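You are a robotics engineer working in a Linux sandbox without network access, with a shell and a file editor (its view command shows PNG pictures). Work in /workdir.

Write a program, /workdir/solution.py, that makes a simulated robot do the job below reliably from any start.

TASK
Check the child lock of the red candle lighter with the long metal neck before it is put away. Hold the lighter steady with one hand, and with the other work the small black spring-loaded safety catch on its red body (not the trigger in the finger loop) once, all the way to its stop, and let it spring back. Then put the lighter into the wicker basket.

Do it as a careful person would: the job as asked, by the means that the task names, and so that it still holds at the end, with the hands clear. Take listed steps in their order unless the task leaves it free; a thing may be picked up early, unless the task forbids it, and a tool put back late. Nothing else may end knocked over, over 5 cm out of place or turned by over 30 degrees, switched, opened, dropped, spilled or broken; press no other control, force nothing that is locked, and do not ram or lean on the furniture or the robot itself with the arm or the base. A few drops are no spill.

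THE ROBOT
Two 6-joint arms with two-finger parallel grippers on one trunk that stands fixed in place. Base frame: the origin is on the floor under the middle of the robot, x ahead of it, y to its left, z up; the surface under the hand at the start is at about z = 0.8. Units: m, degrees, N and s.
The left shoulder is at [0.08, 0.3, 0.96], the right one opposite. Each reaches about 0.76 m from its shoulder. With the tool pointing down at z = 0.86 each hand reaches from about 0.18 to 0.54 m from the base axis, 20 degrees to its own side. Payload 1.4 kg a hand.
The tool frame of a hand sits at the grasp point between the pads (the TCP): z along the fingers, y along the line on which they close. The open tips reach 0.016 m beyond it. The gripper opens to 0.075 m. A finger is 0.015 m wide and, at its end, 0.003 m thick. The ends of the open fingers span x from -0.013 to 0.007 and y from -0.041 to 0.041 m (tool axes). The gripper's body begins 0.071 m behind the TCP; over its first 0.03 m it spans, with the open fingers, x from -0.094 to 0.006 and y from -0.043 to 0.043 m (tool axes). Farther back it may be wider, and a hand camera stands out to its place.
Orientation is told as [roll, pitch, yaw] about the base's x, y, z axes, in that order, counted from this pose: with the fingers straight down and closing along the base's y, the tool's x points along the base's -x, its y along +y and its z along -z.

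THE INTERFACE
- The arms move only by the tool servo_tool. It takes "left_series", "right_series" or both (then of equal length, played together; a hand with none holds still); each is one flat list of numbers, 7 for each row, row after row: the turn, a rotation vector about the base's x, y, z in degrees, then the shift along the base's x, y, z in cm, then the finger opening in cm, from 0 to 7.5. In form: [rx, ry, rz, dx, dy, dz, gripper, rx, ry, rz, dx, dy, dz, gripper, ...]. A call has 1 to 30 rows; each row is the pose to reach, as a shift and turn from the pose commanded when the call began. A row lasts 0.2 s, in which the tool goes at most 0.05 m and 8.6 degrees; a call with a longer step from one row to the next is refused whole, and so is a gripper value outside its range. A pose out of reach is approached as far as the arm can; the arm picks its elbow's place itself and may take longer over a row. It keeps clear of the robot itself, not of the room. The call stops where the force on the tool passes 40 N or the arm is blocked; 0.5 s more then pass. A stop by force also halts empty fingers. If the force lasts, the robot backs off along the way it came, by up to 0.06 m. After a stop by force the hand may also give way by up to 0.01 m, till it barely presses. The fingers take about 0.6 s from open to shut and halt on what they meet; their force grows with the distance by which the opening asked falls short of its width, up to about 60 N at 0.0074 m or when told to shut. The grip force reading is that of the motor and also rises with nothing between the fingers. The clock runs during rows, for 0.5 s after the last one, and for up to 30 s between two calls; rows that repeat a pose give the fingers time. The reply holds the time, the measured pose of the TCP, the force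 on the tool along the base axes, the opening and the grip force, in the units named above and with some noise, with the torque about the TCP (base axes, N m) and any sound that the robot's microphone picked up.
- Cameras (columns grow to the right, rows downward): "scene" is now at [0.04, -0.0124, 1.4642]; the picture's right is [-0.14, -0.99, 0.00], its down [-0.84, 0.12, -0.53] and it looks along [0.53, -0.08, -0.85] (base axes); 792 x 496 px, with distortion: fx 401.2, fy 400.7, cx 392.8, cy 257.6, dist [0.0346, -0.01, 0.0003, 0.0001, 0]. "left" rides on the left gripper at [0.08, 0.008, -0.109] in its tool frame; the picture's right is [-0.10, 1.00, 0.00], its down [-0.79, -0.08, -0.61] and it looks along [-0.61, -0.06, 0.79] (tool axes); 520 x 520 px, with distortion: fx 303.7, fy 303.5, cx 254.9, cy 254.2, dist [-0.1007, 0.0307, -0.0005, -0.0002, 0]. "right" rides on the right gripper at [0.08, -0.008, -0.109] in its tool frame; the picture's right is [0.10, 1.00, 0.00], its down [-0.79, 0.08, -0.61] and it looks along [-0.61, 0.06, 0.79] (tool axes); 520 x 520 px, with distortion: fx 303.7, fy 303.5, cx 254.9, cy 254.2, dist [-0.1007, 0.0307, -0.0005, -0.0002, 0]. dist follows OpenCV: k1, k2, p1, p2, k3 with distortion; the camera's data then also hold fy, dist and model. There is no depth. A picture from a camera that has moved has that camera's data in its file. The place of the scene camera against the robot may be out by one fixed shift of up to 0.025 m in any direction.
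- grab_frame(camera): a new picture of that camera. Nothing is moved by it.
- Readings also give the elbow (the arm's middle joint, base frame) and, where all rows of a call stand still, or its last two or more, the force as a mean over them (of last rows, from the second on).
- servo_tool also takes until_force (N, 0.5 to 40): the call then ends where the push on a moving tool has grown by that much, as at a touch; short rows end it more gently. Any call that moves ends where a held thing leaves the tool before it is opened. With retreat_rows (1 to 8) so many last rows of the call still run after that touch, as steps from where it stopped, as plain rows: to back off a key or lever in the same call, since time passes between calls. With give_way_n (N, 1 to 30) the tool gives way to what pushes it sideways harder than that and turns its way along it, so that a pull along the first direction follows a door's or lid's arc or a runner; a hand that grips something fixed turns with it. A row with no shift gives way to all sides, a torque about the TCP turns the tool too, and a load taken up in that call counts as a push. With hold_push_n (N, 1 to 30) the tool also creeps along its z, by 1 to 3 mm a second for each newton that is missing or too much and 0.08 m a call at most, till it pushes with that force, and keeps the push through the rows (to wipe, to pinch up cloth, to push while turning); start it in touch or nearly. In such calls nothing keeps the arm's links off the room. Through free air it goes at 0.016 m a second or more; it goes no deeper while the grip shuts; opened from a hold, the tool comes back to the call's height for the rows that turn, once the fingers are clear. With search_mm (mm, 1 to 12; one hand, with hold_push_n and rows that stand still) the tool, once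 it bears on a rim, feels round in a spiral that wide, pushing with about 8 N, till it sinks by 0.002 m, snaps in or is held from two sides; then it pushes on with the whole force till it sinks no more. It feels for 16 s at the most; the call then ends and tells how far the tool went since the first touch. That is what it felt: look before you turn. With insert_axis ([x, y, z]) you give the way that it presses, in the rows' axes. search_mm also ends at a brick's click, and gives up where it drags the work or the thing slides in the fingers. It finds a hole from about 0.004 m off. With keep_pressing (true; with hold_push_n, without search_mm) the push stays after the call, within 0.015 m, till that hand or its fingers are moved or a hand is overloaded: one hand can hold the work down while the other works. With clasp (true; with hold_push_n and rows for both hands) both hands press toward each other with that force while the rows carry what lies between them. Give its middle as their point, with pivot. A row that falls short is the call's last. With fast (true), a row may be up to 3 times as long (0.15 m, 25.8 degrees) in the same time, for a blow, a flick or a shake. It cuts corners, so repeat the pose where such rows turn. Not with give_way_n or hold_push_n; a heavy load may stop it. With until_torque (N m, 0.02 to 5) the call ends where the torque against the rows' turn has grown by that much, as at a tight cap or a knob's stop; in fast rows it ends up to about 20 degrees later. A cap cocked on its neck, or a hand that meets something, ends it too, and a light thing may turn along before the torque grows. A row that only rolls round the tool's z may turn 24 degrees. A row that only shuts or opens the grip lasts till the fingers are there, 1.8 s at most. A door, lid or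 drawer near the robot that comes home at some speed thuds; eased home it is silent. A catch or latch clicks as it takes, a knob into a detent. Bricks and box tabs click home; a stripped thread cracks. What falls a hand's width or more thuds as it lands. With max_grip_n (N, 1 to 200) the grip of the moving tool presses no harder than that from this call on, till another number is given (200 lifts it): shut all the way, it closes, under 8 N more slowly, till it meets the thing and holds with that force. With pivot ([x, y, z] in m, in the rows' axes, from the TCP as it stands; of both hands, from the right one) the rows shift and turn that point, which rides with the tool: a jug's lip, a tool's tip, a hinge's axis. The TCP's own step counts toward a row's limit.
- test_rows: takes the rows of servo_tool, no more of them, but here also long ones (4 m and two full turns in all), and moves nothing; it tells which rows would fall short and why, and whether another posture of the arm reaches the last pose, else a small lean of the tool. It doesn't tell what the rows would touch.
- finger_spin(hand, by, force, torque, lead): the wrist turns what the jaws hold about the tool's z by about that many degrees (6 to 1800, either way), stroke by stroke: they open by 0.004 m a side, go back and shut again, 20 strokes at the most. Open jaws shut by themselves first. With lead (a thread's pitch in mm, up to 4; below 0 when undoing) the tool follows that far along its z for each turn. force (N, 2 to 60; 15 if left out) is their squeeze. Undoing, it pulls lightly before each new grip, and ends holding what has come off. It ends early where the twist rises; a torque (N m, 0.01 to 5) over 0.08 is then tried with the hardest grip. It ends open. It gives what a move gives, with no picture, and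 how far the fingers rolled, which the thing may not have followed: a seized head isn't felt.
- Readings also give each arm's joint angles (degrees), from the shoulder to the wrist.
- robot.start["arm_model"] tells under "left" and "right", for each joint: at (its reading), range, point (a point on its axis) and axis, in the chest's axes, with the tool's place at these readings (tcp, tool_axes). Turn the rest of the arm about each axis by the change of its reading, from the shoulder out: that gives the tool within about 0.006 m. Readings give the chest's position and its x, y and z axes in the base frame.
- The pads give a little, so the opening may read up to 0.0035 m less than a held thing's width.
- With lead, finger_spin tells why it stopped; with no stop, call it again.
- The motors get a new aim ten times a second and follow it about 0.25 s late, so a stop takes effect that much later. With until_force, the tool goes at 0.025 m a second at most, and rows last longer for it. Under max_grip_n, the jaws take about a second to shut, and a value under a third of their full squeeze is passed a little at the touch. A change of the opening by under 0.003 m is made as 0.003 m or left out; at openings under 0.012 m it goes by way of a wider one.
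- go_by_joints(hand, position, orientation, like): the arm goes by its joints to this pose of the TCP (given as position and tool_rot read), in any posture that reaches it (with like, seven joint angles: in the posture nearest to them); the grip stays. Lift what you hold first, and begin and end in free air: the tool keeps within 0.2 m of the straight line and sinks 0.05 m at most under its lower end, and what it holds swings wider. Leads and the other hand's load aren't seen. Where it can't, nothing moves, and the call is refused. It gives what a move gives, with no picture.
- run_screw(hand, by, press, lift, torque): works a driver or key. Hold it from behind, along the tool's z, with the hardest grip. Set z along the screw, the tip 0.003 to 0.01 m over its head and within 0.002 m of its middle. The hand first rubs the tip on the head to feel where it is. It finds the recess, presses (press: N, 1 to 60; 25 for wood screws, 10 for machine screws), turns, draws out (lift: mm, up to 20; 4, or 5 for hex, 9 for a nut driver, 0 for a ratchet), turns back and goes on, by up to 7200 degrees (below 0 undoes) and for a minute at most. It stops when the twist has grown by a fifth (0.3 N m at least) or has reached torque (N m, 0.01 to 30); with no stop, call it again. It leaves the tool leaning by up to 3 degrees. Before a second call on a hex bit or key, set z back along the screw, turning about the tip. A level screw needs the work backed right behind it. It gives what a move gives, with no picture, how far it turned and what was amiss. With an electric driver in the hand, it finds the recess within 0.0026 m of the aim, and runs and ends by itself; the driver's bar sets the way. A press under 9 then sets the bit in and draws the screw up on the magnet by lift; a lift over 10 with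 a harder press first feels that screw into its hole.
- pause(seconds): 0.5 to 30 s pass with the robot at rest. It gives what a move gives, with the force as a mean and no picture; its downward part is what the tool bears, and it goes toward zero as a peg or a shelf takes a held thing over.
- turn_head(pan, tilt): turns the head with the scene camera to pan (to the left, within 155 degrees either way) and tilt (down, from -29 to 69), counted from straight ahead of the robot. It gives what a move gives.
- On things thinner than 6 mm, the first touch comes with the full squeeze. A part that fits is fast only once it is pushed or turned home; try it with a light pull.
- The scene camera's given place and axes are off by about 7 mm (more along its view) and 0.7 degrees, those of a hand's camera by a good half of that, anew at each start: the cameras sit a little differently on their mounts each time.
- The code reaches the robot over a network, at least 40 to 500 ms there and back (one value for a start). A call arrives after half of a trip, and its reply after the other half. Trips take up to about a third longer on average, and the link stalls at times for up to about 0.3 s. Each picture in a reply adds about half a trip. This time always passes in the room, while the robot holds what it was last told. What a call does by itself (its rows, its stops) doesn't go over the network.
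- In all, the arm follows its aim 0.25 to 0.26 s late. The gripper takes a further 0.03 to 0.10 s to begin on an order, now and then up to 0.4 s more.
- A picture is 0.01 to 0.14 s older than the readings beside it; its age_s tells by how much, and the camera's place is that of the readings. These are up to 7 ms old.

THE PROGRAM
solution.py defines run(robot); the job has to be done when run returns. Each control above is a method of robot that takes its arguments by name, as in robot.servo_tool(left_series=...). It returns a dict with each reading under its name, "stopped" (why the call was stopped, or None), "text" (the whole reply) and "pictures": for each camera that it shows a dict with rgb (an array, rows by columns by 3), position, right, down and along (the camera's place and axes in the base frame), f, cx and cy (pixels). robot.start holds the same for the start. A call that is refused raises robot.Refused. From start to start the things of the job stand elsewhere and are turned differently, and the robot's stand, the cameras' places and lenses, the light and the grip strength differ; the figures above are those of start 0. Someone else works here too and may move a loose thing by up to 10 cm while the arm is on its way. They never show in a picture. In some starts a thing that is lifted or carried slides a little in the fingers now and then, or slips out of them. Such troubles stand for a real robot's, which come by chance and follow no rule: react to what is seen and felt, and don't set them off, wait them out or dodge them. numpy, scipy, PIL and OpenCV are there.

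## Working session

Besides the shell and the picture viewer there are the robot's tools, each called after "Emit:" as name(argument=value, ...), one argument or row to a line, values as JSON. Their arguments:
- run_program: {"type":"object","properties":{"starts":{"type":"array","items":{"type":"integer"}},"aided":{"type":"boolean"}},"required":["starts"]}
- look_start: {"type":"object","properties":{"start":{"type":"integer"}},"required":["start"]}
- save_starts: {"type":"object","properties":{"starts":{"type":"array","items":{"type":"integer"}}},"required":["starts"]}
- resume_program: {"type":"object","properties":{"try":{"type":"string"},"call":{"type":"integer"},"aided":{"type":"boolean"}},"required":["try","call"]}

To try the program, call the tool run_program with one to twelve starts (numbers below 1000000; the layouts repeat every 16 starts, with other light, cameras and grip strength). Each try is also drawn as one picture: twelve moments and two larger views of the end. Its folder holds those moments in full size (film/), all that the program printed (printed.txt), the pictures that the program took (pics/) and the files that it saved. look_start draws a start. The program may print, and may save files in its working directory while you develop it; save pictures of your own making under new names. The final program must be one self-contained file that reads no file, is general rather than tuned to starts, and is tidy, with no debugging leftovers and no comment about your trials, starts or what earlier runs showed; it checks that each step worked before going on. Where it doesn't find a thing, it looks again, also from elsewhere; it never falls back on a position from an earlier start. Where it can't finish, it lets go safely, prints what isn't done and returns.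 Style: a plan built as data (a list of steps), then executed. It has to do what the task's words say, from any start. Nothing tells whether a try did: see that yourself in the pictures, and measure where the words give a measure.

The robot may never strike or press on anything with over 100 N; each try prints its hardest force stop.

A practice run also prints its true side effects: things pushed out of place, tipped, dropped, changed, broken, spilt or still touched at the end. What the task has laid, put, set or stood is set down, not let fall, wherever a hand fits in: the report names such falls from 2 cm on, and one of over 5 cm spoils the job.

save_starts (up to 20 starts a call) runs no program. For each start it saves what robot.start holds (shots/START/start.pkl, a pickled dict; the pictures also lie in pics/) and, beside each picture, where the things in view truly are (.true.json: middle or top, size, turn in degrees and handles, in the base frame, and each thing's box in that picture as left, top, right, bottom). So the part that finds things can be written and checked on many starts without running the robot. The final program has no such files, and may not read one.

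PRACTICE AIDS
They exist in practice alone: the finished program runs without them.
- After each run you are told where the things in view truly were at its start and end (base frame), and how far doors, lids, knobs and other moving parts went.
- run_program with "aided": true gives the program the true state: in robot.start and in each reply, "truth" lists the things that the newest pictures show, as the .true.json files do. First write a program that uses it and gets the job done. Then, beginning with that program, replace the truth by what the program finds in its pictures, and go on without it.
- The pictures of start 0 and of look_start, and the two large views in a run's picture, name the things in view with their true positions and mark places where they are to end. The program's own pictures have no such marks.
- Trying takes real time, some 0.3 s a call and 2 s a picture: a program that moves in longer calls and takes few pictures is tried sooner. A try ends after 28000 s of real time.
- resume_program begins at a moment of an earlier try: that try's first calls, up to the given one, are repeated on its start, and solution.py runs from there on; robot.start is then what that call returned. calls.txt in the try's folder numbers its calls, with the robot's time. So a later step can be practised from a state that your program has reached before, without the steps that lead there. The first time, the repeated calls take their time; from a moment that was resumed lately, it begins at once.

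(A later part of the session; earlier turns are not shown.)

View /workdir/dev/m0.png

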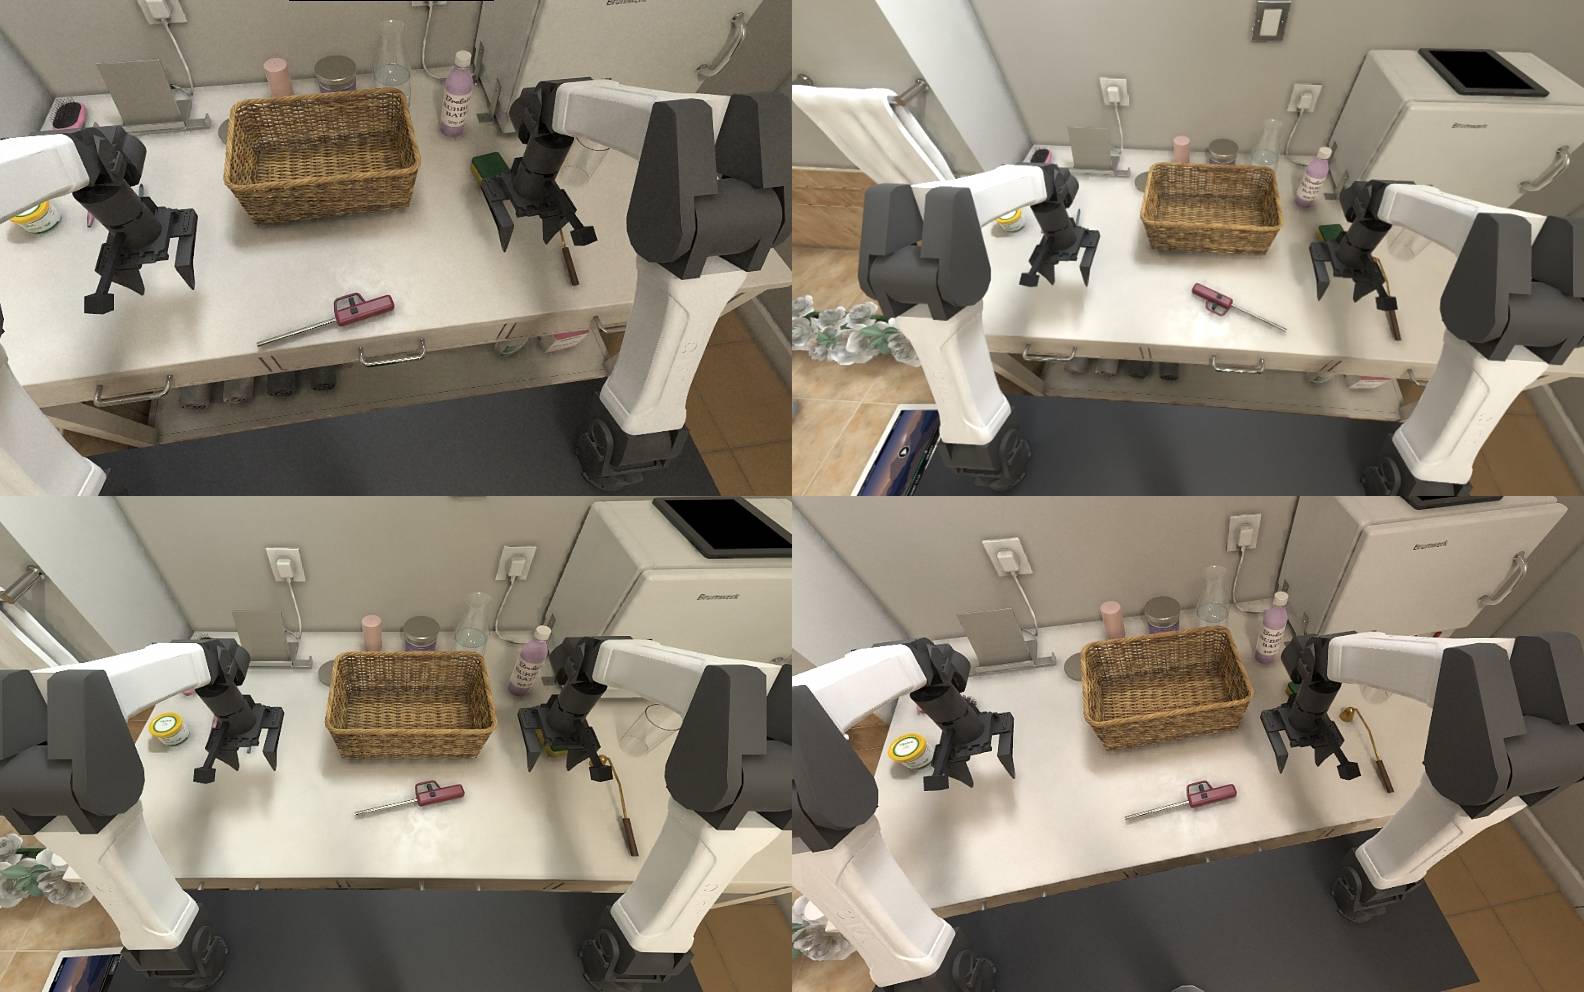

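View /workdir/dev/m1.png

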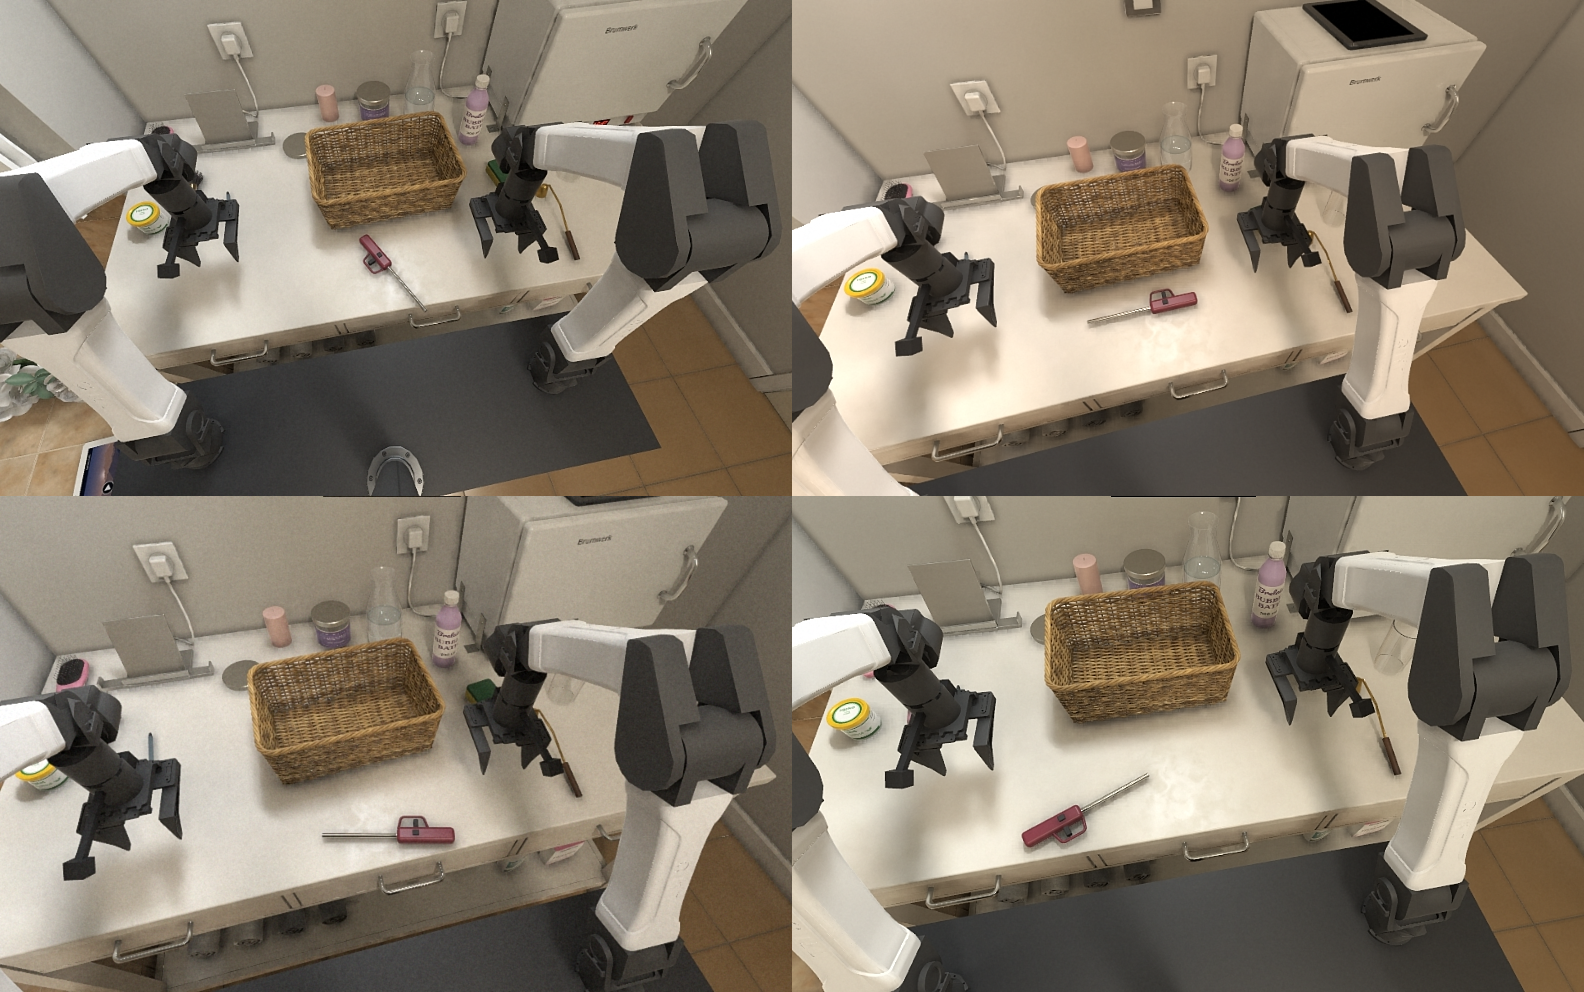

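View /workdir/dev/m2.png

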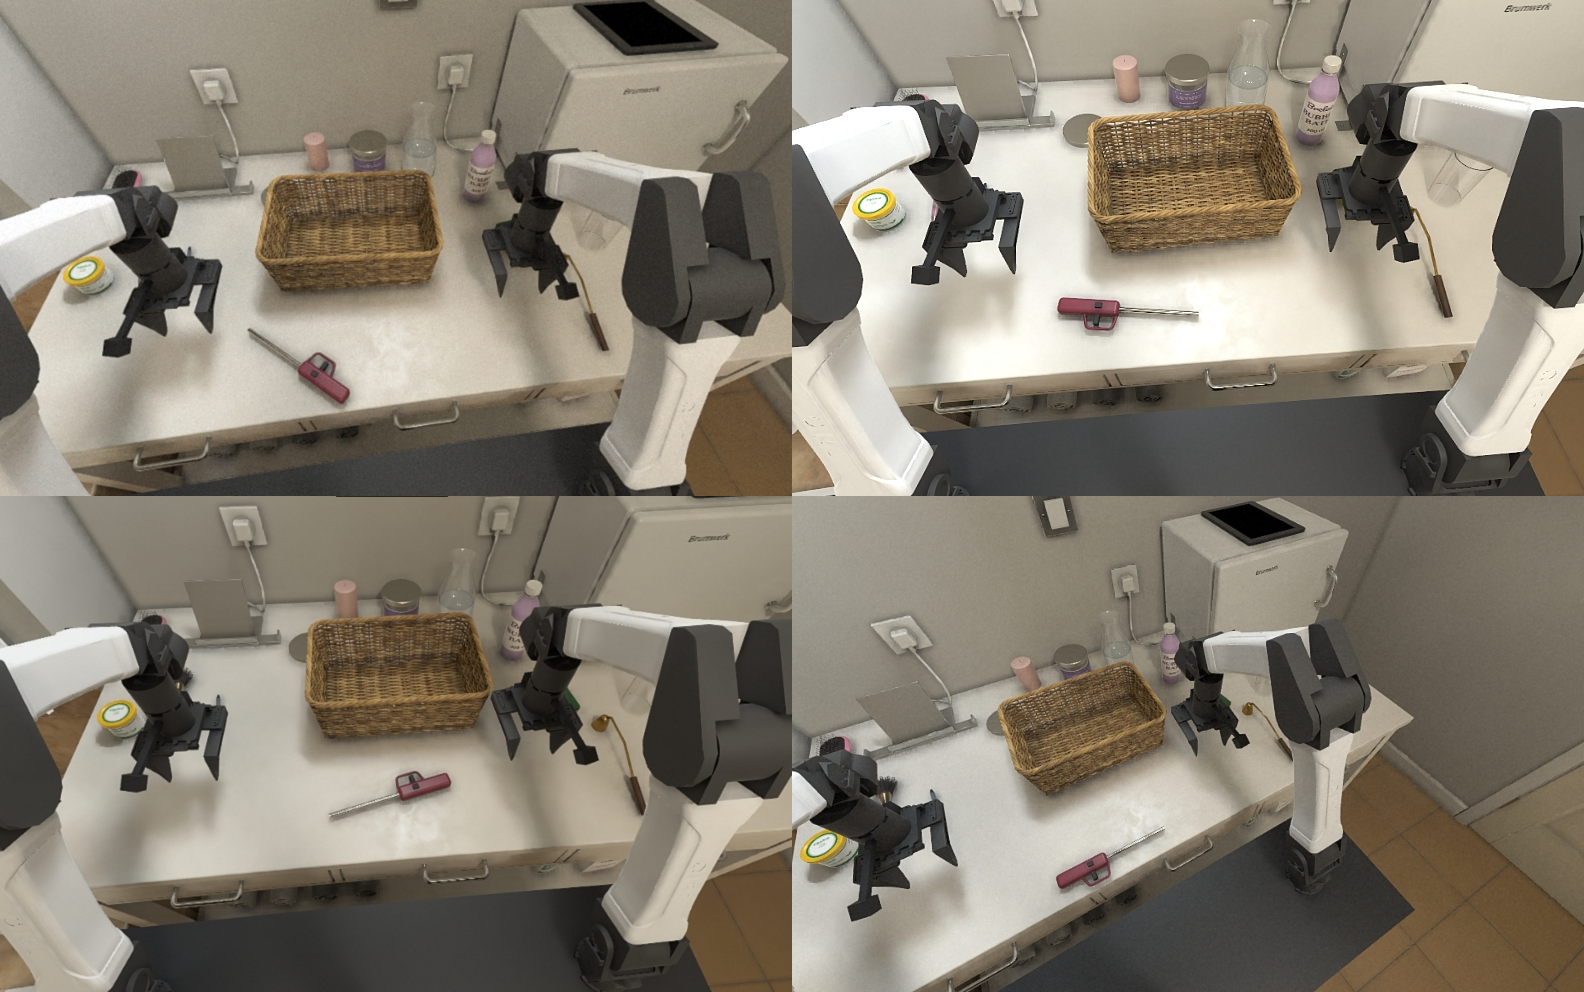

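View /workdir/dev/m3.png

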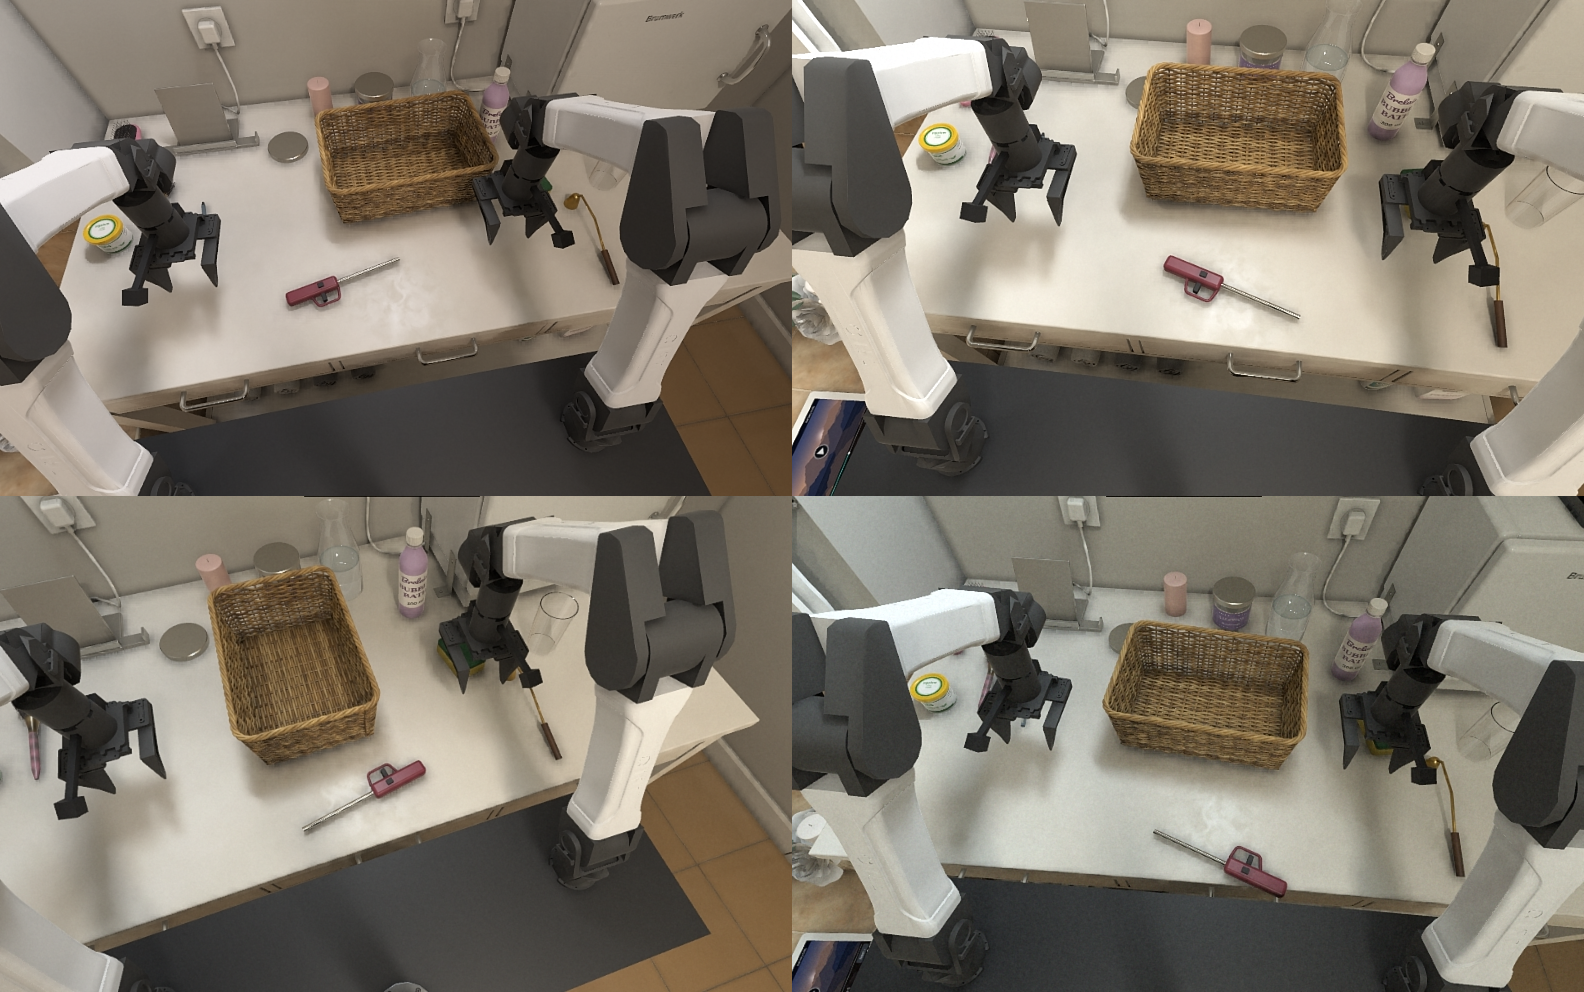

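```bash
cd /workdir; python3 -c "
import json,pickle
for i in range(16):
    t=json.load(open(f'shots/{i}/pics/000_scene.true.json'))['things']
    d=pickle.load(open(f'shots/{i}/start.pkl','rb'))
    print(i,d['left_position'],d['right_position'],d['head pan, tilt'],d['pictures']['scene']['position'],d['pictures']['scene']['f'])
    for o in t:
        if 'lighter' in o['name'] or 'basket' in o['name']: print('   ',{k:v for k,v in o.items() if k not in ('box','moves','now')})
    print('     ',[(o['name'],o['centre'][:2]) for o in t if not ('lighter' in o['name'] or 'basket' in o['name'] or 'drawer' in o['name'])])
"
```

```text
0 [0.3968, 0.2998, 0.8853] [0.3982, -0.3033, 0.8842] [-8.2, 57.8] [ 0.04   -0.0124  1.4642] 401.2
    {'name': 'candle lighter', 'centre': [0.341, 0.056, 0.81], 'size': [0.24, 0.055, 0.021], 'yaw': 101.0, 'tilt': 0, 'foot_top_z': [0.8, 0.821]}
    {'name': 'lighter safety button', 'centre': [0.337, 0.006, 0.823], 'axis': [-0.19, 0.98, 0.0], 'shut_open': [0.0, 0.012]}
    {'name': 'wicker basket', 'centre': [0.67, 0.03, 0.865], 'size': [0.36, 0.25, 0.13], 'yaw': 90.0, 'tilt': 0, 'foot_top_z': [0.8, 0.93]}
    {'name': 'lighter trigger', 'centre': [0.36, 0.009, 0.81], 'axis': [0.19, -0.98, 0.0], 'shut_open': [0.0, 0.008]}
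      [('candle snuffer', [0.452, -0.4]), ('sponge', [0.62, -0.32]), ('drinking glass', [0.6, -0.5]), ('stylus', [0.643, 0.42]), ('lid', [0.63, 0.6]), ('clay mask jar', [0.63, 0.6]), ('screw-top bubble bath bottle', [0.79, -0.27]), ('makeup brush', [0.69, 0.515]), ('lid', [0.79, -0.27])]
1 [0.3995, 0.2986, 0.8851] [0.3983, -0.3033, 0.8845] [4.1, 53.4] [0.0473 0.0068 1.4711] 303.2
    {'name': 'candle lighter', 'centre': [0.382, -0.088, 0.81], 'size': [0.24, 0.055, 0.021], 'yaw': -115.0, 'tilt': 0, 'foot_top_z': [0.8, 0.821]}
    {'name': 'lighter safety button', 'centre': [0.415, -0.049, 0.823], 'axis': [-0.42, -0.91, 0.0], 'shut_open': [0.0, 0.012]}
    {'name': 'wicker basket', 'centre': [0.67, -0.02, 0.865], 'size': [0.36, 0.25, 0.13], 'yaw': 90.0, 'tilt': 0, 'foot_top_z': [0.8, 0.93]}
    {'name': 'lighter trigger', 'centre': [0.395, -0.038, 0.81], 'axis': [0.42, 0.91, 0.0], 'shut_open': [0.0, 0.008]}
      [('candle snuffer', [0.452, -0.45]), ('sponge', [0.62, -0.37]), ('stylus', [0.643, 0.37]), ('drinking glass', [0.6, -0.55]), ('lid', [0.63, 0.55]), ('clay mask jar', [0.63, 0.55]), ('screw-top bubble bath bottle', [0.79, -0.32]), ('lid', [0.79, -0.32])]
2 [0.396, 0.2997, 0.8869] [0.3967, -0.3006, 0.8844] [0.7, 56.1] [4.3400e-02 1.0000e-03 1.4667e+00] 331.3
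    {'name': 'candle lighter', 'centre': [0.363, -0.017, 0.81], 'size': [0.24, 0.055, 0.021], 'yaw': 104.0, 'tilt': 0, 'foot_top_z': [0.8, 0.821]}
    {'name': 'lighter safety button', 'centre': [0.361, -0.068, 0.823], 'axis': [-0.24, 0.97, 0.0], 'shut_open': [0.0, 0.012]}
    {'name': 'wicker basket', 'centre': [0.57, -0.02, 0.865], 'size': [0.36, 0.25, 0.13], 'yaw': 90.0, 'tilt': 0, 'foot_top_z': [0.8, 0.93]}
    {'name': 'lighter trigger', 'centre': [0.383, -0.064, 0.81], 'axis': [0.24, -0.97, 0.0], 'shut_open': [0.0, 0.008]}
      [('sponge', [0.52, -0.37]), ('candle snuffer', [0.352, -0.45]), ('stylus', [0.543, 0.37]), ('drinking glass', [0.5, -0.55]), ('lid', [0.53, 0.55]), ('makeup brush', [0.59, 0.465]), ('clay mask jar', [0.53, 0.55]), ('screw-top bubble bath bottle', [0.69, -0.32]), ('lid', [0.69, -0.32])]
3 [0.3982, 0.3022, 0.8849] [0.3071, -0.2979, 0.8843] [-11.4, 58.3] [ 0.0382 -0.017   1.4633] 329.7
    {'name': 'candle lighter', 'centre': [0.313, -0.056, 0.81], 'size': [0.24, 0.055, 0.021], 'yaw': 94.0, 'tilt': 0, 'foot_top_z': [0.8, 0.821]}
    {'name': 'lighter safety button', 'centre': [0.303, -0.106, 0.823], 'axis': [-0.07, 1.0, 0.0], 'shut_open': [0.0, 0.012]}
    {'name': 'wicker basket', 'centre': [0.57, -0.07, 0.865], 'size': [0.36, 0.25, 0.13], 'yaw': 90.0, 'tilt': 0, 'foot_top_z': [0.8, 0.93]}
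    {'name': 'lighter trigger', 'centre': [0.325, -0.106, 0.81], 'axis': [0.07, -1.0, 0.0], 'shut_open': [0.0, 0.008]}
      [('stylus', [0.543, 0.32]), ('candle snuffer', [0.352, -0.5]), ('lid', [0.53, 0.5]), ('clay mask jar', [0.53, 0.5]), ('sponge', [0.52, -0.42]), ('makeup brush', [0.59, 0.415]), ('drinking glass', [0.5, -0.6]), ('screw-top bubble bath bottle', [0.69, -0.37]), ('candle lid', [0.75, 0.13])]
4 [0.3967, 0.2999, 0.8854] [0.3069, -0.3021, 0.8846] [-10.6, 61.6] [ 0.0332 -0.0148  1.4586] 312.5
    {'name': 'candle lighter', 'centre': [0.329, -0.053, 0.81], 'size': [0.24, 0.055, 0.021], 'yaw': -153.0, 'tilt': 0, 'foot_top_z': [0.8, 0.821]}
    {'name': 'lighter safety button', 'centre': [0.379, -0.042, 0.823], 'axis': [-0.89, -0.46, 0.0], 'shut_open': [0.0, 0.012]}
    {'name': 'wicker basket', 'centre': [0.594, -0.089, 0.865], 'size': [0.36, 0.25, 0.13], 'yaw': -88.0, 'tilt': 0, 'foot_top_z': [0.8, 0.93]}
    {'name': 'lighter trigger', 'centre': [0.37, -0.021, 0.81], 'axis': [0.89, 0.46, 0.0], 'shut_open': [0.0, 0.008]}
      [('stylus', [0.593, 0.32]), ('candle snuffer', [0.402, -0.5]), ('lid', [0.58, 0.5]), ('clay mask jar', [0.58, 0.5]), ('sponge', [0.57, -0.42]), ('makeup brush', [0.64, 0.415]), ('drinking glass', [0.55, -0.6]), ('screw-top bubble bath bottle', [0.74, -0.37]), ('candle lid', [0.8, 0.13])]
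5 [0.3973, 0.2998, 0.8858] [0.3983, -0.302, 0.8845] [-13.5, 53.8] [ 0.0444 -0.0217  1.4703] 343.6
    {'name': 'candle lighter', 'centre': [0.409, -0.017, 0.81], 'size': [0.24, 0.055, 0.021], 'yaw': 91.0, 'tilt': 0, 'foot_top_z': [0.8, 0.821]}
    {'name': 'lighter safety button', 'centre': [0.397, -0.066, 0.823], 'axis': [-0.02, 1.0, 0.0], 'shut_open': [0.0, 0.012]}
    {'name': 'wicker basket', 'centre': [0.59, -0.006, 0.865], 'size': [0.36, 0.25, 0.13], 'yaw': 92.0, 'tilt': 0, 'foot_top_z': [0.8, 0.93]}
    {'name': 'lighter trigger', 'centre': [0.419, -0.067, 0.81], 'axis': [0.02, -1.0, 0.0], 'shut_open': [0.0, 0.008]}
      [('candle snuffer', [0.402, -0.45]), ('sponge', [0.57, -0.37]), ('stylus', [0.593, 0.37]), ('drinking glass', [0.55, -0.55]), ('lid', [0.58, 0.55]), ('clay mask jar', [0.58, 0.55]), ('screw-top bubble bath bottle', [0.74, -0.32]), ('lid', [0.74, -0.32]), ('candle lid', [0.8, 0.18])]
6 [0.3938, 0.3002, 0.8906] [0.396, -0.3006, 0.8846] [-14.1, 53.2] [ 0.0449 -0.0228  1.4713] 387.7
    {'name': 'candle lighter', 'centre': [0.358, -0.074, 0.81], 'size': [0.24, 0.055, 0.021], 'yaw': 76.0, 'tilt': 0, 'foot_top_z': [0.8, 0.821]}
    {'name': 'lighter safety button', 'centre': [0.334, -0.119, 0.823], 'axis': [0.24, 0.97, 0.0], 'shut_open': [0.0, 0.012]}
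    {'name': 'wicker basket', 'centre': [0.617, -0.044, 0.865], 'size': [0.36, 0.25, 0.13], 'yaw': 93.0, 'tilt': 0, 'foot_top_z': [0.8, 0.93]}
    {'name': 'lighter trigger', 'centre': [0.355, -0.125, 0.81], 'axis': [-0.24, -0.97, 0.0], 'shut_open': [0.0, 0.008]}
      [('candle snuffer', [0.452, -0.45]), ('sponge', [0.62, -0.37]), ('stylus', [0.643, 0.37]), ('drinking glass', [0.6, -0.55]), ('lid', [0.63, 0.55]), ('clay mask jar', [0.63, 0.55]), ('screw-top bubble bath bottle', [0.79, -0.32]), ('lid', [0.79, -0.32])]
7 [0.3974, 0.2991, 0.8866] [0.3984, -0.3007, 0.8854] [-9.9, 59.3] [ 0.0372 -0.0145  1.4619] 391.4
    {'name': 'candle lighter', 'centre': [0.311, 0.109, 0.81], 'size': [0.24, 0.055, 0.021], 'yaw': -68.0, 'tilt': 0, 'foot_top_z': [0.8, 0.821]}
    {'name': 'lighter safety button', 'centre': [0.305, 0.16, 0.823], 'axis': [0.37, -0.93, 0.0], 'shut_open': [0.0, 0.012]}
    {'name': 'wicker basket', 'centre': [0.62, -0.02, 0.865], 'size': [0.36, 0.25, 0.13], 'yaw': 90.0, 'tilt': 0, 'foot_top_z': [0.8, 0.93]}
    {'name': 'lighter trigger', 'centre': [0.283, 0.153, 0.81], 'axis': [-0.37, 0.93, 0.0], 'shut_open': [0.0, 0.008]}
      [('candle snuffer', [0.402, -0.45]), ('sponge', [0.57, -0.37]), ('stylus', [0.593, 0.37]), ('drinking glass', [0.55, -0.55]), ('lid', [0.58, 0.55]), ('clay mask jar', [0.58, 0.55]), ('makeup brush', [0.64, 0.465]), ('screw-top bubble bath bottle', [0.74, -0.32]), ('lid', [0.74, -0.32])]
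8 [0.397, 0.3014, 0.8856] [0.3975, -0.3029, 0.8846] [-8.0, 52.6] [ 0.0477 -0.0132  1.4723] 364.8
    {'name': 'candle lighter', 'centre': [0.352, 0.121, 0.81], 'size': [0.24, 0.055, 0.021], 'yaw': 49.0, 'tilt': 0, 'foot_top_z': [0.8, 0.821]}
    {'name': 'lighter safety button', 'centre': [0.31, 0.093, 0.823], 'axis': [0.65, 0.76, 0.0], 'shut_open': [0.0, 0.012]}
    {'name': 'wicker basket', 'centre': [0.6, 0.001, 0.865], 'size': [0.36, 0.25, 0.13], 'yaw': 86.0, 'tilt': 0, 'foot_top_z': [0.8, 0.93]}
    {'name': 'lighter trigger', 'centre': [0.326, 0.077, 0.81], 'axis': [-0.65, -0.76, 0.0], 'shut_open': [0.0, 0.008]}
      [('candle snuffer', [0.402, -0.45]), ('sponge', [0.57, -0.37]), ('stylus', [0.593, 0.37]), ('drinking glass', [0.55, -0.55]), ('lid', [0.58, 0.55]), ('clay mask jar', [0.58, 0.55]), ('screw-top bubble bath bottle', [0.74, -0.32]), ('lid', [0.74, -0.32]), ('candle lid', [0.8, 0.18])]
9 [0.3986, 0.3007, 0.8865] [0.3972, -0.3005, 0.8854] [-4.6, 58.3] [ 0.0397 -0.0069  1.4634] 417.9
    {'name': 'candle lighter', 'centre': [0.329, 0.087, 0.81], 'size': [0.24, 0.055, 0.021], 'yaw': -98.0, 'tilt': 0, 'foot_top_z': [0.8, 0.821]}
    {'name': 'lighter safety button', 'centre': [0.349, 0.134, 0.823], 'axis': [-0.14, -0.99, 0.0], 'shut_open': [0.0, 0.012]}
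    {'name': 'wicker basket', 'centre': [0.575, -0.038, 0.865], 'size': [0.36, 0.25, 0.13], 'yaw': -88.0, 'tilt': 0, 'foot_top_z': [0.8, 0.93]}
    {'name': 'lighter trigger', 'centre': [0.328, 0.138, 0.81], 'axis': [0.14, 0.99, 0.0], 'shut_open': [0.0, 0.008]}
      [('candle snuffer', [0.402, -0.45]), ('sponge', [0.57, -0.37]), ('stylus', [0.593, 0.37]), ('drinking glass', [0.55, -0.55]), ('lid', [0.58, 0.55]), ('clay mask jar', [0.58, 0.55]), ('makeup brush', [0.64, 0.465]), ('screw-top bubble bath bottle', [0.74, -0.32]), ('lid', [0.74, -0.32])]
10 [0.398, 0.3026, 0.8857] [0.3968, -0.2999, 0.8842] [-4.5, 56.9] [ 0.0419 -0.0069  1.4654] 381.8
    {'name': 'candle lighter', 'centre': [0.376, -0.036, 0.81], 'size': [0.24, 0.055, 0.021], 'yaw': 104.0, 'tilt': 0, 'foot_top_z': [0.8, 0.821]}
    {'name': 'lighter safety button', 'centre': [0.374, -0.087, 0.823], 'axis': [-0.24, 0.97, 0.0], 'shut_open': [0.0, 0.012]}
    {'name': 'wicker basket', 'centre': [0.62, -0.07, 0.865], 'size': [0.36, 0.25, 0.13], 'yaw': 90.0, 'tilt': 0, 'foot_top_z': [0.8, 0.93]}
    {'name': 'lighter trigger', 'centre': [0.396, -0.083, 0.81], 'axis': [0.24, -0.97, 0.0], 'shut_open': [0.0, 0.008]}
      [('candle snuffer', [0.402, -0.5]), ('stylus', [0.593, 0.32]), ('sponge', [0.57, -0.42]), ('lid', [0.58, 0.5]), ('clay mask jar', [0.58, 0.5]), ('makeup brush', [0.64, 0.415]), ('drinking glass', [0.55, -0.6]), ('screw-top bubble bath bottle', [0.74, -0.37]), ('lid', [0.74, -0.37])]
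11 [0.3979, 0.3031, 0.8855] [0.3942, -0.2975, 0.8847] [-28.6, 54.5] [ 0.0346 -0.044   1.4692] 307.8
    {'name': 'candle lighter', 'centre': [0.279, 0.004, 0.81], 'size': [0.24, 0.055, 0.021], 'yaw': -90.0, 'tilt': 0, 'foot_top_z': [0.8, 0.821]}
    {'name': 'lighter safety button', 'centre': [0.292, 0.053, 0.823], 'axis': [0.0, -1.0, 0.0], 'shut_open': [0.0, 0.012]}
    {'name': 'wicker basket', 'centre': [0.611, -0.064, 0.865], 'size': [0.36, 0.25, 0.13], 'yaw': -90.0, 'tilt': 0, 'foot_top_z': [0.8, 0.93]}
    {'name': 'lighter trigger', 'centre': [0.27, 0.055, 0.81], 'axis': [0.0, 1.0, 0.0], 'shut_open': [0.0, 0.008]}
      [('stylus', [0.593, 0.32]), ('candle snuffer', [0.402, -0.5]), ('sponge', [0.57, -0.42]), ('lid', [0.58, 0.5]), ('clay mask jar', [0.58, 0.5]), ('makeup brush', [0.64, 0.415]), ('drinking glass', [0.55, -0.6]), ('screw-top bubble bath bottle', [0.74, -0.37]), ('lid', [0.74, -0.37])]
12 [0.3995, 0.2967, 0.8852] [0.3948, -0.2979, 0.8841] [-10.1, 59.3] [ 0.037  -0.0148  1.4618] 365.5
    {'name': 'candle lighter', 'centre': [0.384, 0.028, 0.81], 'size': [0.24, 0.055, 0.021], 'yaw': -77.0, 'tilt': 0, 'foot_top_z': [0.8, 0.821]}
    {'name': 'lighter safety button', 'centre': [0.386, 0.079, 0.823], 'axis': [0.22, -0.98, 0.0], 'shut_open': [0.0, 0.012]}
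    {'name': 'wicker basket', 'centre': [0.649, -0.136, 0.865], 'size': [0.36, 0.25, 0.13], 'yaw': 92.0, 'tilt': 0, 'foot_top_z': [0.8, 0.93]}
    {'name': 'lighter trigger', 'centre': [0.364, 0.075, 0.81], 'axis': [-0.22, 0.98, 0.0], 'shut_open': [0.0, 0.008]}
      [('stylus', [0.593, 0.32]), ('candle snuffer', [0.402, -0.5]), ('sponge', [0.57, -0.42]), ('lid', [0.58, 0.5]), ('clay mask jar', [0.58, 0.5]), ('makeup brush', [0.64, 0.415]), ('drinking glass', [0.55, -0.6]), ('screw-top bubble bath bottle', [0.74, -0.37]), ('lid', [0.74, -0.37])]
13 [0.3979, 0.298, 0.8855] [0.394, -0.2993, 0.8846] [6.2, 60.7] [0.0356 0.0089 1.4598] 420.5
    {'name': 'candle lighter', 'centre': [0.327, -0.027, 0.81], 'size': [0.24, 0.055, 0.021], 'yaw': -109.0, 'tilt': 0, 'foot_top_z': [0.8, 0.821]}
    {'name': 'lighter safety button', 'centre': [0.355, 0.016, 0.823], 'axis': [-0.32, -0.95, 0.0], 'shut_open': [0.0, 0.012]}
    {'name': 'wicker basket', 'centre': [0.62, -0.02, 0.865], 'size': [0.36, 0.25, 0.13], 'yaw': 90.0, 'tilt': 0, 'foot_top_z': [0.8, 0.93]}
    {'name': 'lighter trigger', 'centre': [0.334, 0.024, 0.81], 'axis': [0.32, 0.95, 0.0], 'shut_open': [0.0, 0.008]}
      [('candle snuffer', [0.402, -0.45]), ('sponge', [0.57, -0.37]), ('stylus', [0.593, 0.37]), ('drinking glass', [0.55, -0.55]), ('lid', [0.58, 0.55]), ('clay mask jar', [0.58, 0.55]), ('makeup brush', [0.64, 0.465]), ('screw-top bubble bath bottle', [0.74, -0.32]), ('lid', [0.74, -0.32])]
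14 [0.3969, 0.3023, 0.8848] [0.3969, -0.3023, 0.8841] [-18.7, 63.4] [ 0.0275 -0.0249  1.4561] 394.6
    {'name': 'candle lighter', 'centre': [0.294, -0.037, 0.81], 'size': [0.24, 0.055, 0.021], 'yaw': 101.0, 'tilt': 0, 'foot_top_z': [0.8, 0.821]}
    {'name': 'lighter safety button', 'centre': [0.291, -0.087, 0.823], 'axis': [-0.19, 0.98, 0.0], 'shut_open': [0.0, 0.012]}
    {'name': 'wicker basket', 'centre': [0.56, 0.013, 0.865], 'size': [0.36, 0.25, 0.13], 'yaw': -180.0, 'tilt': 0, 'foot_top_z': [0.8, 0.93]}
    {'name': 'lighter trigger', 'centre': [0.313, -0.084, 0.81], 'axis': [0.19, -0.98, 0.0], 'shut_open': [0.0, 0.008]}
      [('candle snuffer', [0.352, -0.4]), ('sponge', [0.52, -0.32]), ('stylus', [0.543, 0.42]), ('drinking glass', [0.5, -0.5]), ('screw-top bubble bath bottle', [0.69, -0.27]), ('lid', [0.69, -0.27]), ('makeup brush', [0.59, 0.515]), ('lid', [0.53, 0.6]), ('clay mask jar', [0.53, 0.6])]
15 [0.3976, 0.2997, 0.8853] [0.3976, -0.2996, 0.8845] [4.3, 59.0] [0.0387 0.0064 1.4624] 390.7
    {'name': 'candle lighter', 'centre': [0.245, -0.051, 0.81], 'size': [0.24, 0.055, 0.021], 'yaw': 69.0, 'tilt': 0, 'foot_top_z': [0.8, 0.821]}
    {'name': 'lighter safety button', 'centre': [0.216, -0.092, 0.823], 'axis': [0.35, 0.94, 0.0], 'shut_open': [0.0, 0.012]}
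    {'name': 'wicker basket', 'centre': [0.54, -0.014, 0.865], 'size': [0.36, 0.25, 0.13], 'yaw': -96.0, 'tilt': 0, 'foot_top_z': [0.8, 0.93]}
    {'name': 'lighter trigger', 'centre': [0.236, -0.101, 0.81], 'axis': [-0.35, -0.94, 0.0], 'shut_open': [0.0, 0.008]}
      [('sponge', [0.52, -0.37]), ('candle snuffer', [0.352, -0.45]), ('stylus', [0.543, 0.37]), ('drinking glass', [0.5, -0.55]), ('lid', [0.53, 0.55]), ('makeup brush', [0.59, 0.465]), ('clay mask jar', [0.53, 0.55]), ('screw-top bubble bath bottle', [0.69, -0.32]), ('lid', [0.69, -0.32])]
```

```bash
cd /workdir; cat > dev/lib0.py <<'EOF'
import numpy as np, pickle, cv2
from scipy.spatial.transform import Rotation as Rot
R0=np.diag([-1.,1,-1])
def rpy(r,p,y): return Rot.from_euler('xyz',[r,p,y],degrees=True).as_matrix()@R0
class Bot:
    def __init__(s,robot):
        s.r=robot; s.last=robot.start; s.log=[]
        s.cmd={h:s.pose(h) for h in ('left','right')}
        s.grip={h:robot.start[h+'_finger_gap']*100 for h in ('left','right')}
    def pose(s,h): return np.array(s.last[h+'_position']),rpy(*s.last[h+'_tool_rot'])
    def rec(s,tag,r):
        s.last={**s.last,**r}; s.log.append((tag,r)); return r
    def rows(s,h,p,R,g=None,step=0.03,ang=7,hold=1):
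        p0,Ra=s.cmd[h]; d=np.array(p)-p0; rv=Rot.from_matrix(R@Ra.T).as_rotvec(degrees=True)
        n=int(max(1,np.ceil(np.linalg.norm(d)/step),np.ceil(np.linalg.norm(rv)/ang)))
        if g is not None: s.grip[h]=g
        out=[]
        for k in list(range(1,n+1))+[n]*hold: out+=list(rv*k/n)+list(d*100*k/n)+[s.grip[h]]
        return [float(x) for x in out]
    def move(s,h,p,R,g=None,tag='',step=0.03,ang=7,hold=1,**kw):
        r=s.r.servo_tool(**{h+'_series':s.rows(h,p,R,g,step,ang,hold)},**kw)
        s.cmd[h]=(np.array(p,float),R); s.rec(tag,r)
        q,Q=s.pose(h)
        print(tag,h,'t',r['time_s'],'err mm',np.round((q-p)*1000,1),'rot',np.round(Rot.from_matrix(Q@R.T).as_rotvec(degrees=True),1),'F',r[h+'_wrist_force'],'gap',r[h+'_finger_gap'],r[h+'_finger_force'],'q',r[h+'_joint angles'],r['stopped'],list(r.get('pictures',{})))
        return r
    def save(s): pickle.dump((s.r.start,s.log),open('log.pkl','wb'))
def thing(r,n): return [t for t in r['truth'] if t['name']==n][0]
EOF
cat dev/lib0.py - > solution.py <<'EOF'
def run(robot):
    b=Bot(robot)
    print(type(robot.start['truth']), str(robot.start['truth'])[:300])
    print([m for m in dir(robot) if not m.startswith('_')])
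    c=np.array([0.337,0.006,0.823])
    r=b.move('right',c+[0,0,0.12],rpy(0,0,11),tag='above')
    print(r['text'])
    r=b.rec('g',robot.grab_frame(camera='right')); print(r['text'], r.keys())
    b.move('right',c+[0,0,0.05],rpy(0,0,11),tag='low')
    b.rec('g',robot.grab_frame(camera='right'))
    b.move('right',c+[0,0,0.035],rpy(0,0,11),g=0,tag='lowshut',hold=4)
    b.rec('g',robot.grab_frame(camera='right'))
    b.rec('g',robot.grab_frame(camera='scene'))
    b.move('right',c+[0,0,0.08],rpy(0,0,11),g=7.5,tag='up')
    b.move('right',c+[0,-0.03,0.04],rpy(0,0,101),tag='rear')
    b.rec('g',robot.grab_frame(camera='right'))
    b.rec('g',robot.grab_frame(camera='scene'))
    b.move('right',c+[0,-0.03,0.04],rpy(0,-25,101),tag='reartilt')
    b.rec('g',robot.grab_frame(camera='right'))
    b.rec('g',robot.grab_frame(camera='scene'))
    b.move('left',[0.38,0.2,0.95],rpy(0,-30,-90),tag='leftlook')
    b.rec('g',robot.grab_frame(camera='left'))
    b.rec('g',robot.grab_frame(camera='scene'))
    r=robot.test_rows(left_series=[0,0,0,0,-10,0,7.5,0,0,0,0,-20,0,7.5]); print(r)
    b.save()
EOF
```

```text
(no output)
```

Emit:
run_program(
  starts=[0],
  aided=true,
)

```text
start 0: the program ran to its end; ended at 21 s after 18 calls; force stops 0; side effects: none; picture: runs/002_start0/film.png
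truly, at the start (base frame, m): candle lighter middle [0.341, 0.056, 0.81], turned 101.0 degrees; lighter safety button middle [0.337, 0.006, 0.823], slid to -0.0 (shut 0.0, open 0.012); wicker basket middle [0.67, 0.03, 0.865], turned 90.0 degrees; candle snuffer middle [0.452, -0.4, 0.824], turned 0.0 degrees; sponge middle [0.62, -0.32, 0.816]; first table drawer middle [0.504, 0.417, 0.682], slid to 0.0 (shut 0.0, open 0.34); drinking glass middle [0.6, -0.5, 0.855], turned 0.0 degrees; stylus middle [0.643, 0.42, 0.805], turned 8.0 degrees; lighter trigger middle [0.36, 0.009, 0.81], slid to -0.0 (shut 0.0, open 0.008); third table drawer middle [0.504, -0.527, 0.682], slid to 0.0 (shut 0.0, open 0.34); second table drawer middle [0.504, -0.055, 0.682], slid to 0.0 (shut 0.0, open 0.34); lid middle [0.63, 0.6, 0.848], turned -80.0 degrees; clay mask jar middle [0.63, 0.6, 0.825], turned -80.0 degrees; screw-top bubble bath bottle middle [0.79, -0.27, 0.891], turned -90.0 degrees; makeup brush middle [0.69, 0.515, 0.816], turned 4.0 degrees; lid middle [0.79, -0.27, 0.978], turned -90.0 degrees
truly, at the end (base frame, m): candle lighter middle [0.347, -0.026, 0.81], turned 104.0 degrees; lighter safety button middle [0.346, -0.077, 0.823], slid to -0.0 (shut 0.0, open 0.012); wicker basket middle [0.67, 0.03, 0.865], turned 90.0 degrees; lighter trigger middle [0.368, -0.073, 0.81], slid to -0.0 (shut 0.0, open 0.008); second table drawer middle [0.504, -0.055, 0.682], slid to 0.0 (shut 0.0, open 0.34); first table drawer middle [0.504, 0.417, 0.682], slid to 0.0 (shut 0.0, open 0.34); stylus middle [0.643, 0.42, 0.805], turned 8.0 degrees; candle snuffer middle [0.452, -0.4, 0.824], turned 0.0 degrees; sponge middle [0.62, -0.32, 0.816]
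truly, parts that move: lighter safety button slides from 0 (shut) to 12 (open) mm: -0 at the start, -0 to -0 on the way, -0 at the end; first table drawer slides from 0 (shut) to 340 (open) mm: 0 at the start, 0 to 0 on the way, 0 at the end; lighter trigger slides from 0 (shut) to 8 (open) mm: -0 at the start, -0 to -0 on the way, -0 at the end; third table drawer slides from 0 (shut) to 340 (open) mm: 0 at the start, 0 to 0 on the way, 0 at the end; second table drawer slides from 0 (shut) to 340 (open) mm: 0 at the start, 0 to 0 on the way, 0 at the end
 0.4 6.9] rot [ 0.4 -0.2  0. ] F [-1.2, -1.8, 1.2] gap 0.0 42.7 q [44.4, 42.8, 0.0, 72.0, 64.7, 89.9, 33.4] None []
up right t 9.1 err mm [-0.8 -0.9 -3. ] rot [-0.4  0.5  0.1] F [-1.6, -1.7, -1.8] gap 0.075 0.1 q [44.4, 42.5, 0.0, 64.6, 73.5, 89.9, 33.4] None []
rear right t 12.6 err mm [-0.2 -1.6 -3.2] rot [-0.7  0.6 -0.5] F [6.1, 8.0, 0.1] gap 0.075 0.0 q [49.8, 36.8, 0.0, 83.5, 60.6, 90.0, -50.7] None []
reartilt right t 15.1 err mm [-0.7 -0.2 -2.9] rot [-0.8  0.1 -0.3] F [2.6, 3.2, 0.1] gap 0.075 0.1 q [41.3, 24.1, 0.0, 102.7, 40.5, 69.2, -57.0] None []
leftlook left t 19.6 err mm [-1.2  3.  -4.7] rot [0.7 0.8 0.4] F [2.8, -0.3, -0.2] gap 0.075 0.0 q [9.5, 10.8, 0.0, 100.7, 63.8, 61.0, -78.7] None []
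{'stopped': None, 'text': 'left hand would fall short: row 2 (row 2: the arm would meet the other arm; short by 0.071 m and 0.0 degrees; no clear posture reaches the last pose from here)', 'left hand would fall short': 'row 2 (row 2: the arm would meet the other arm; short by 0.071 m and 0.0 degrees; no clear posture reaches the last pose from here)', 'truth': [{'name': 'candle lighter', 'centre': [0.347, -0.026, 0.81], 'size': [0.24, 0.055, 0.021], 'yaw': 104.0, 'tilt': 0, 'foot_top_z': [0.8, 0.821]}, {'name': 'lighter safety button', 'centre': [0.346, -0.077, 0.823], 'moves': 'slides', 'axis': [-0.24, 0.97, 0.0], 'now': -0.0, 'shut_open': [0.0, 0.012]}, {'name': 'wicker basket', 'centre': [0.67, 0.03, 0.865], 'size': [0.36, 0.25, 0.13], 'yaw': 90.0, 'tilt': 0, 'foot_top_z': [0.8, 0.93]}, {'name': 'lighter trigger', 'centre': [0.368, -0.073, 0.81], 'moves': 'slides', 'axis': [0.24, -0.97, 0.0], 'now': -0.0, 'shut_open': [0.0, 0.008]}, {'name': 'second table drawer', 'centre': [0.504, -0.055, 0.682], 'handles': [[0.276, -0.055, 0.71]], 'moves': 'slides', 'axis': [-1.0, 0.0, 0.0], 'now': 0.0, 'shut_open': [0.0, 0.34]}, {'name': 'first table drawer', 'centre': [0.504, 0.417, 0.682], 'handles': [[0.276, 0.417, 0.71]], 'moves': 'slides', 'axis': [-1.0, 0.0, 0.0], 'now': 0.0, 'shut_open': [0.0, 0.34]}, {'name': 'stylus', 'centre': [0.643, 0.42, 0.805], 'size': [0.127, 0.01, 0.01], 'yaw': 8.0, 'tilt': 0, 'foot_top_z': [0.8, 0.81]}, {'name': 'candle snuffer', 'centre': [0.452, -0.4, 0.824], 'size': [0.227, 0.032, 0.048], 'yaw': 0.0, 'tilt': 0, 'foot_top_z': [0.8, 0.848]}, {'name': 'sponge', 'centre': [0.62, -0.32, 0.816], 'corners': [[0.659, -0.283, 0.803], [0.571, -0.298, 0.803], [0.581, -0.357, 0.803], [0.669, -0.342, 0.817]], 'top_z': 0.832}], 'pictures': {}}
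```

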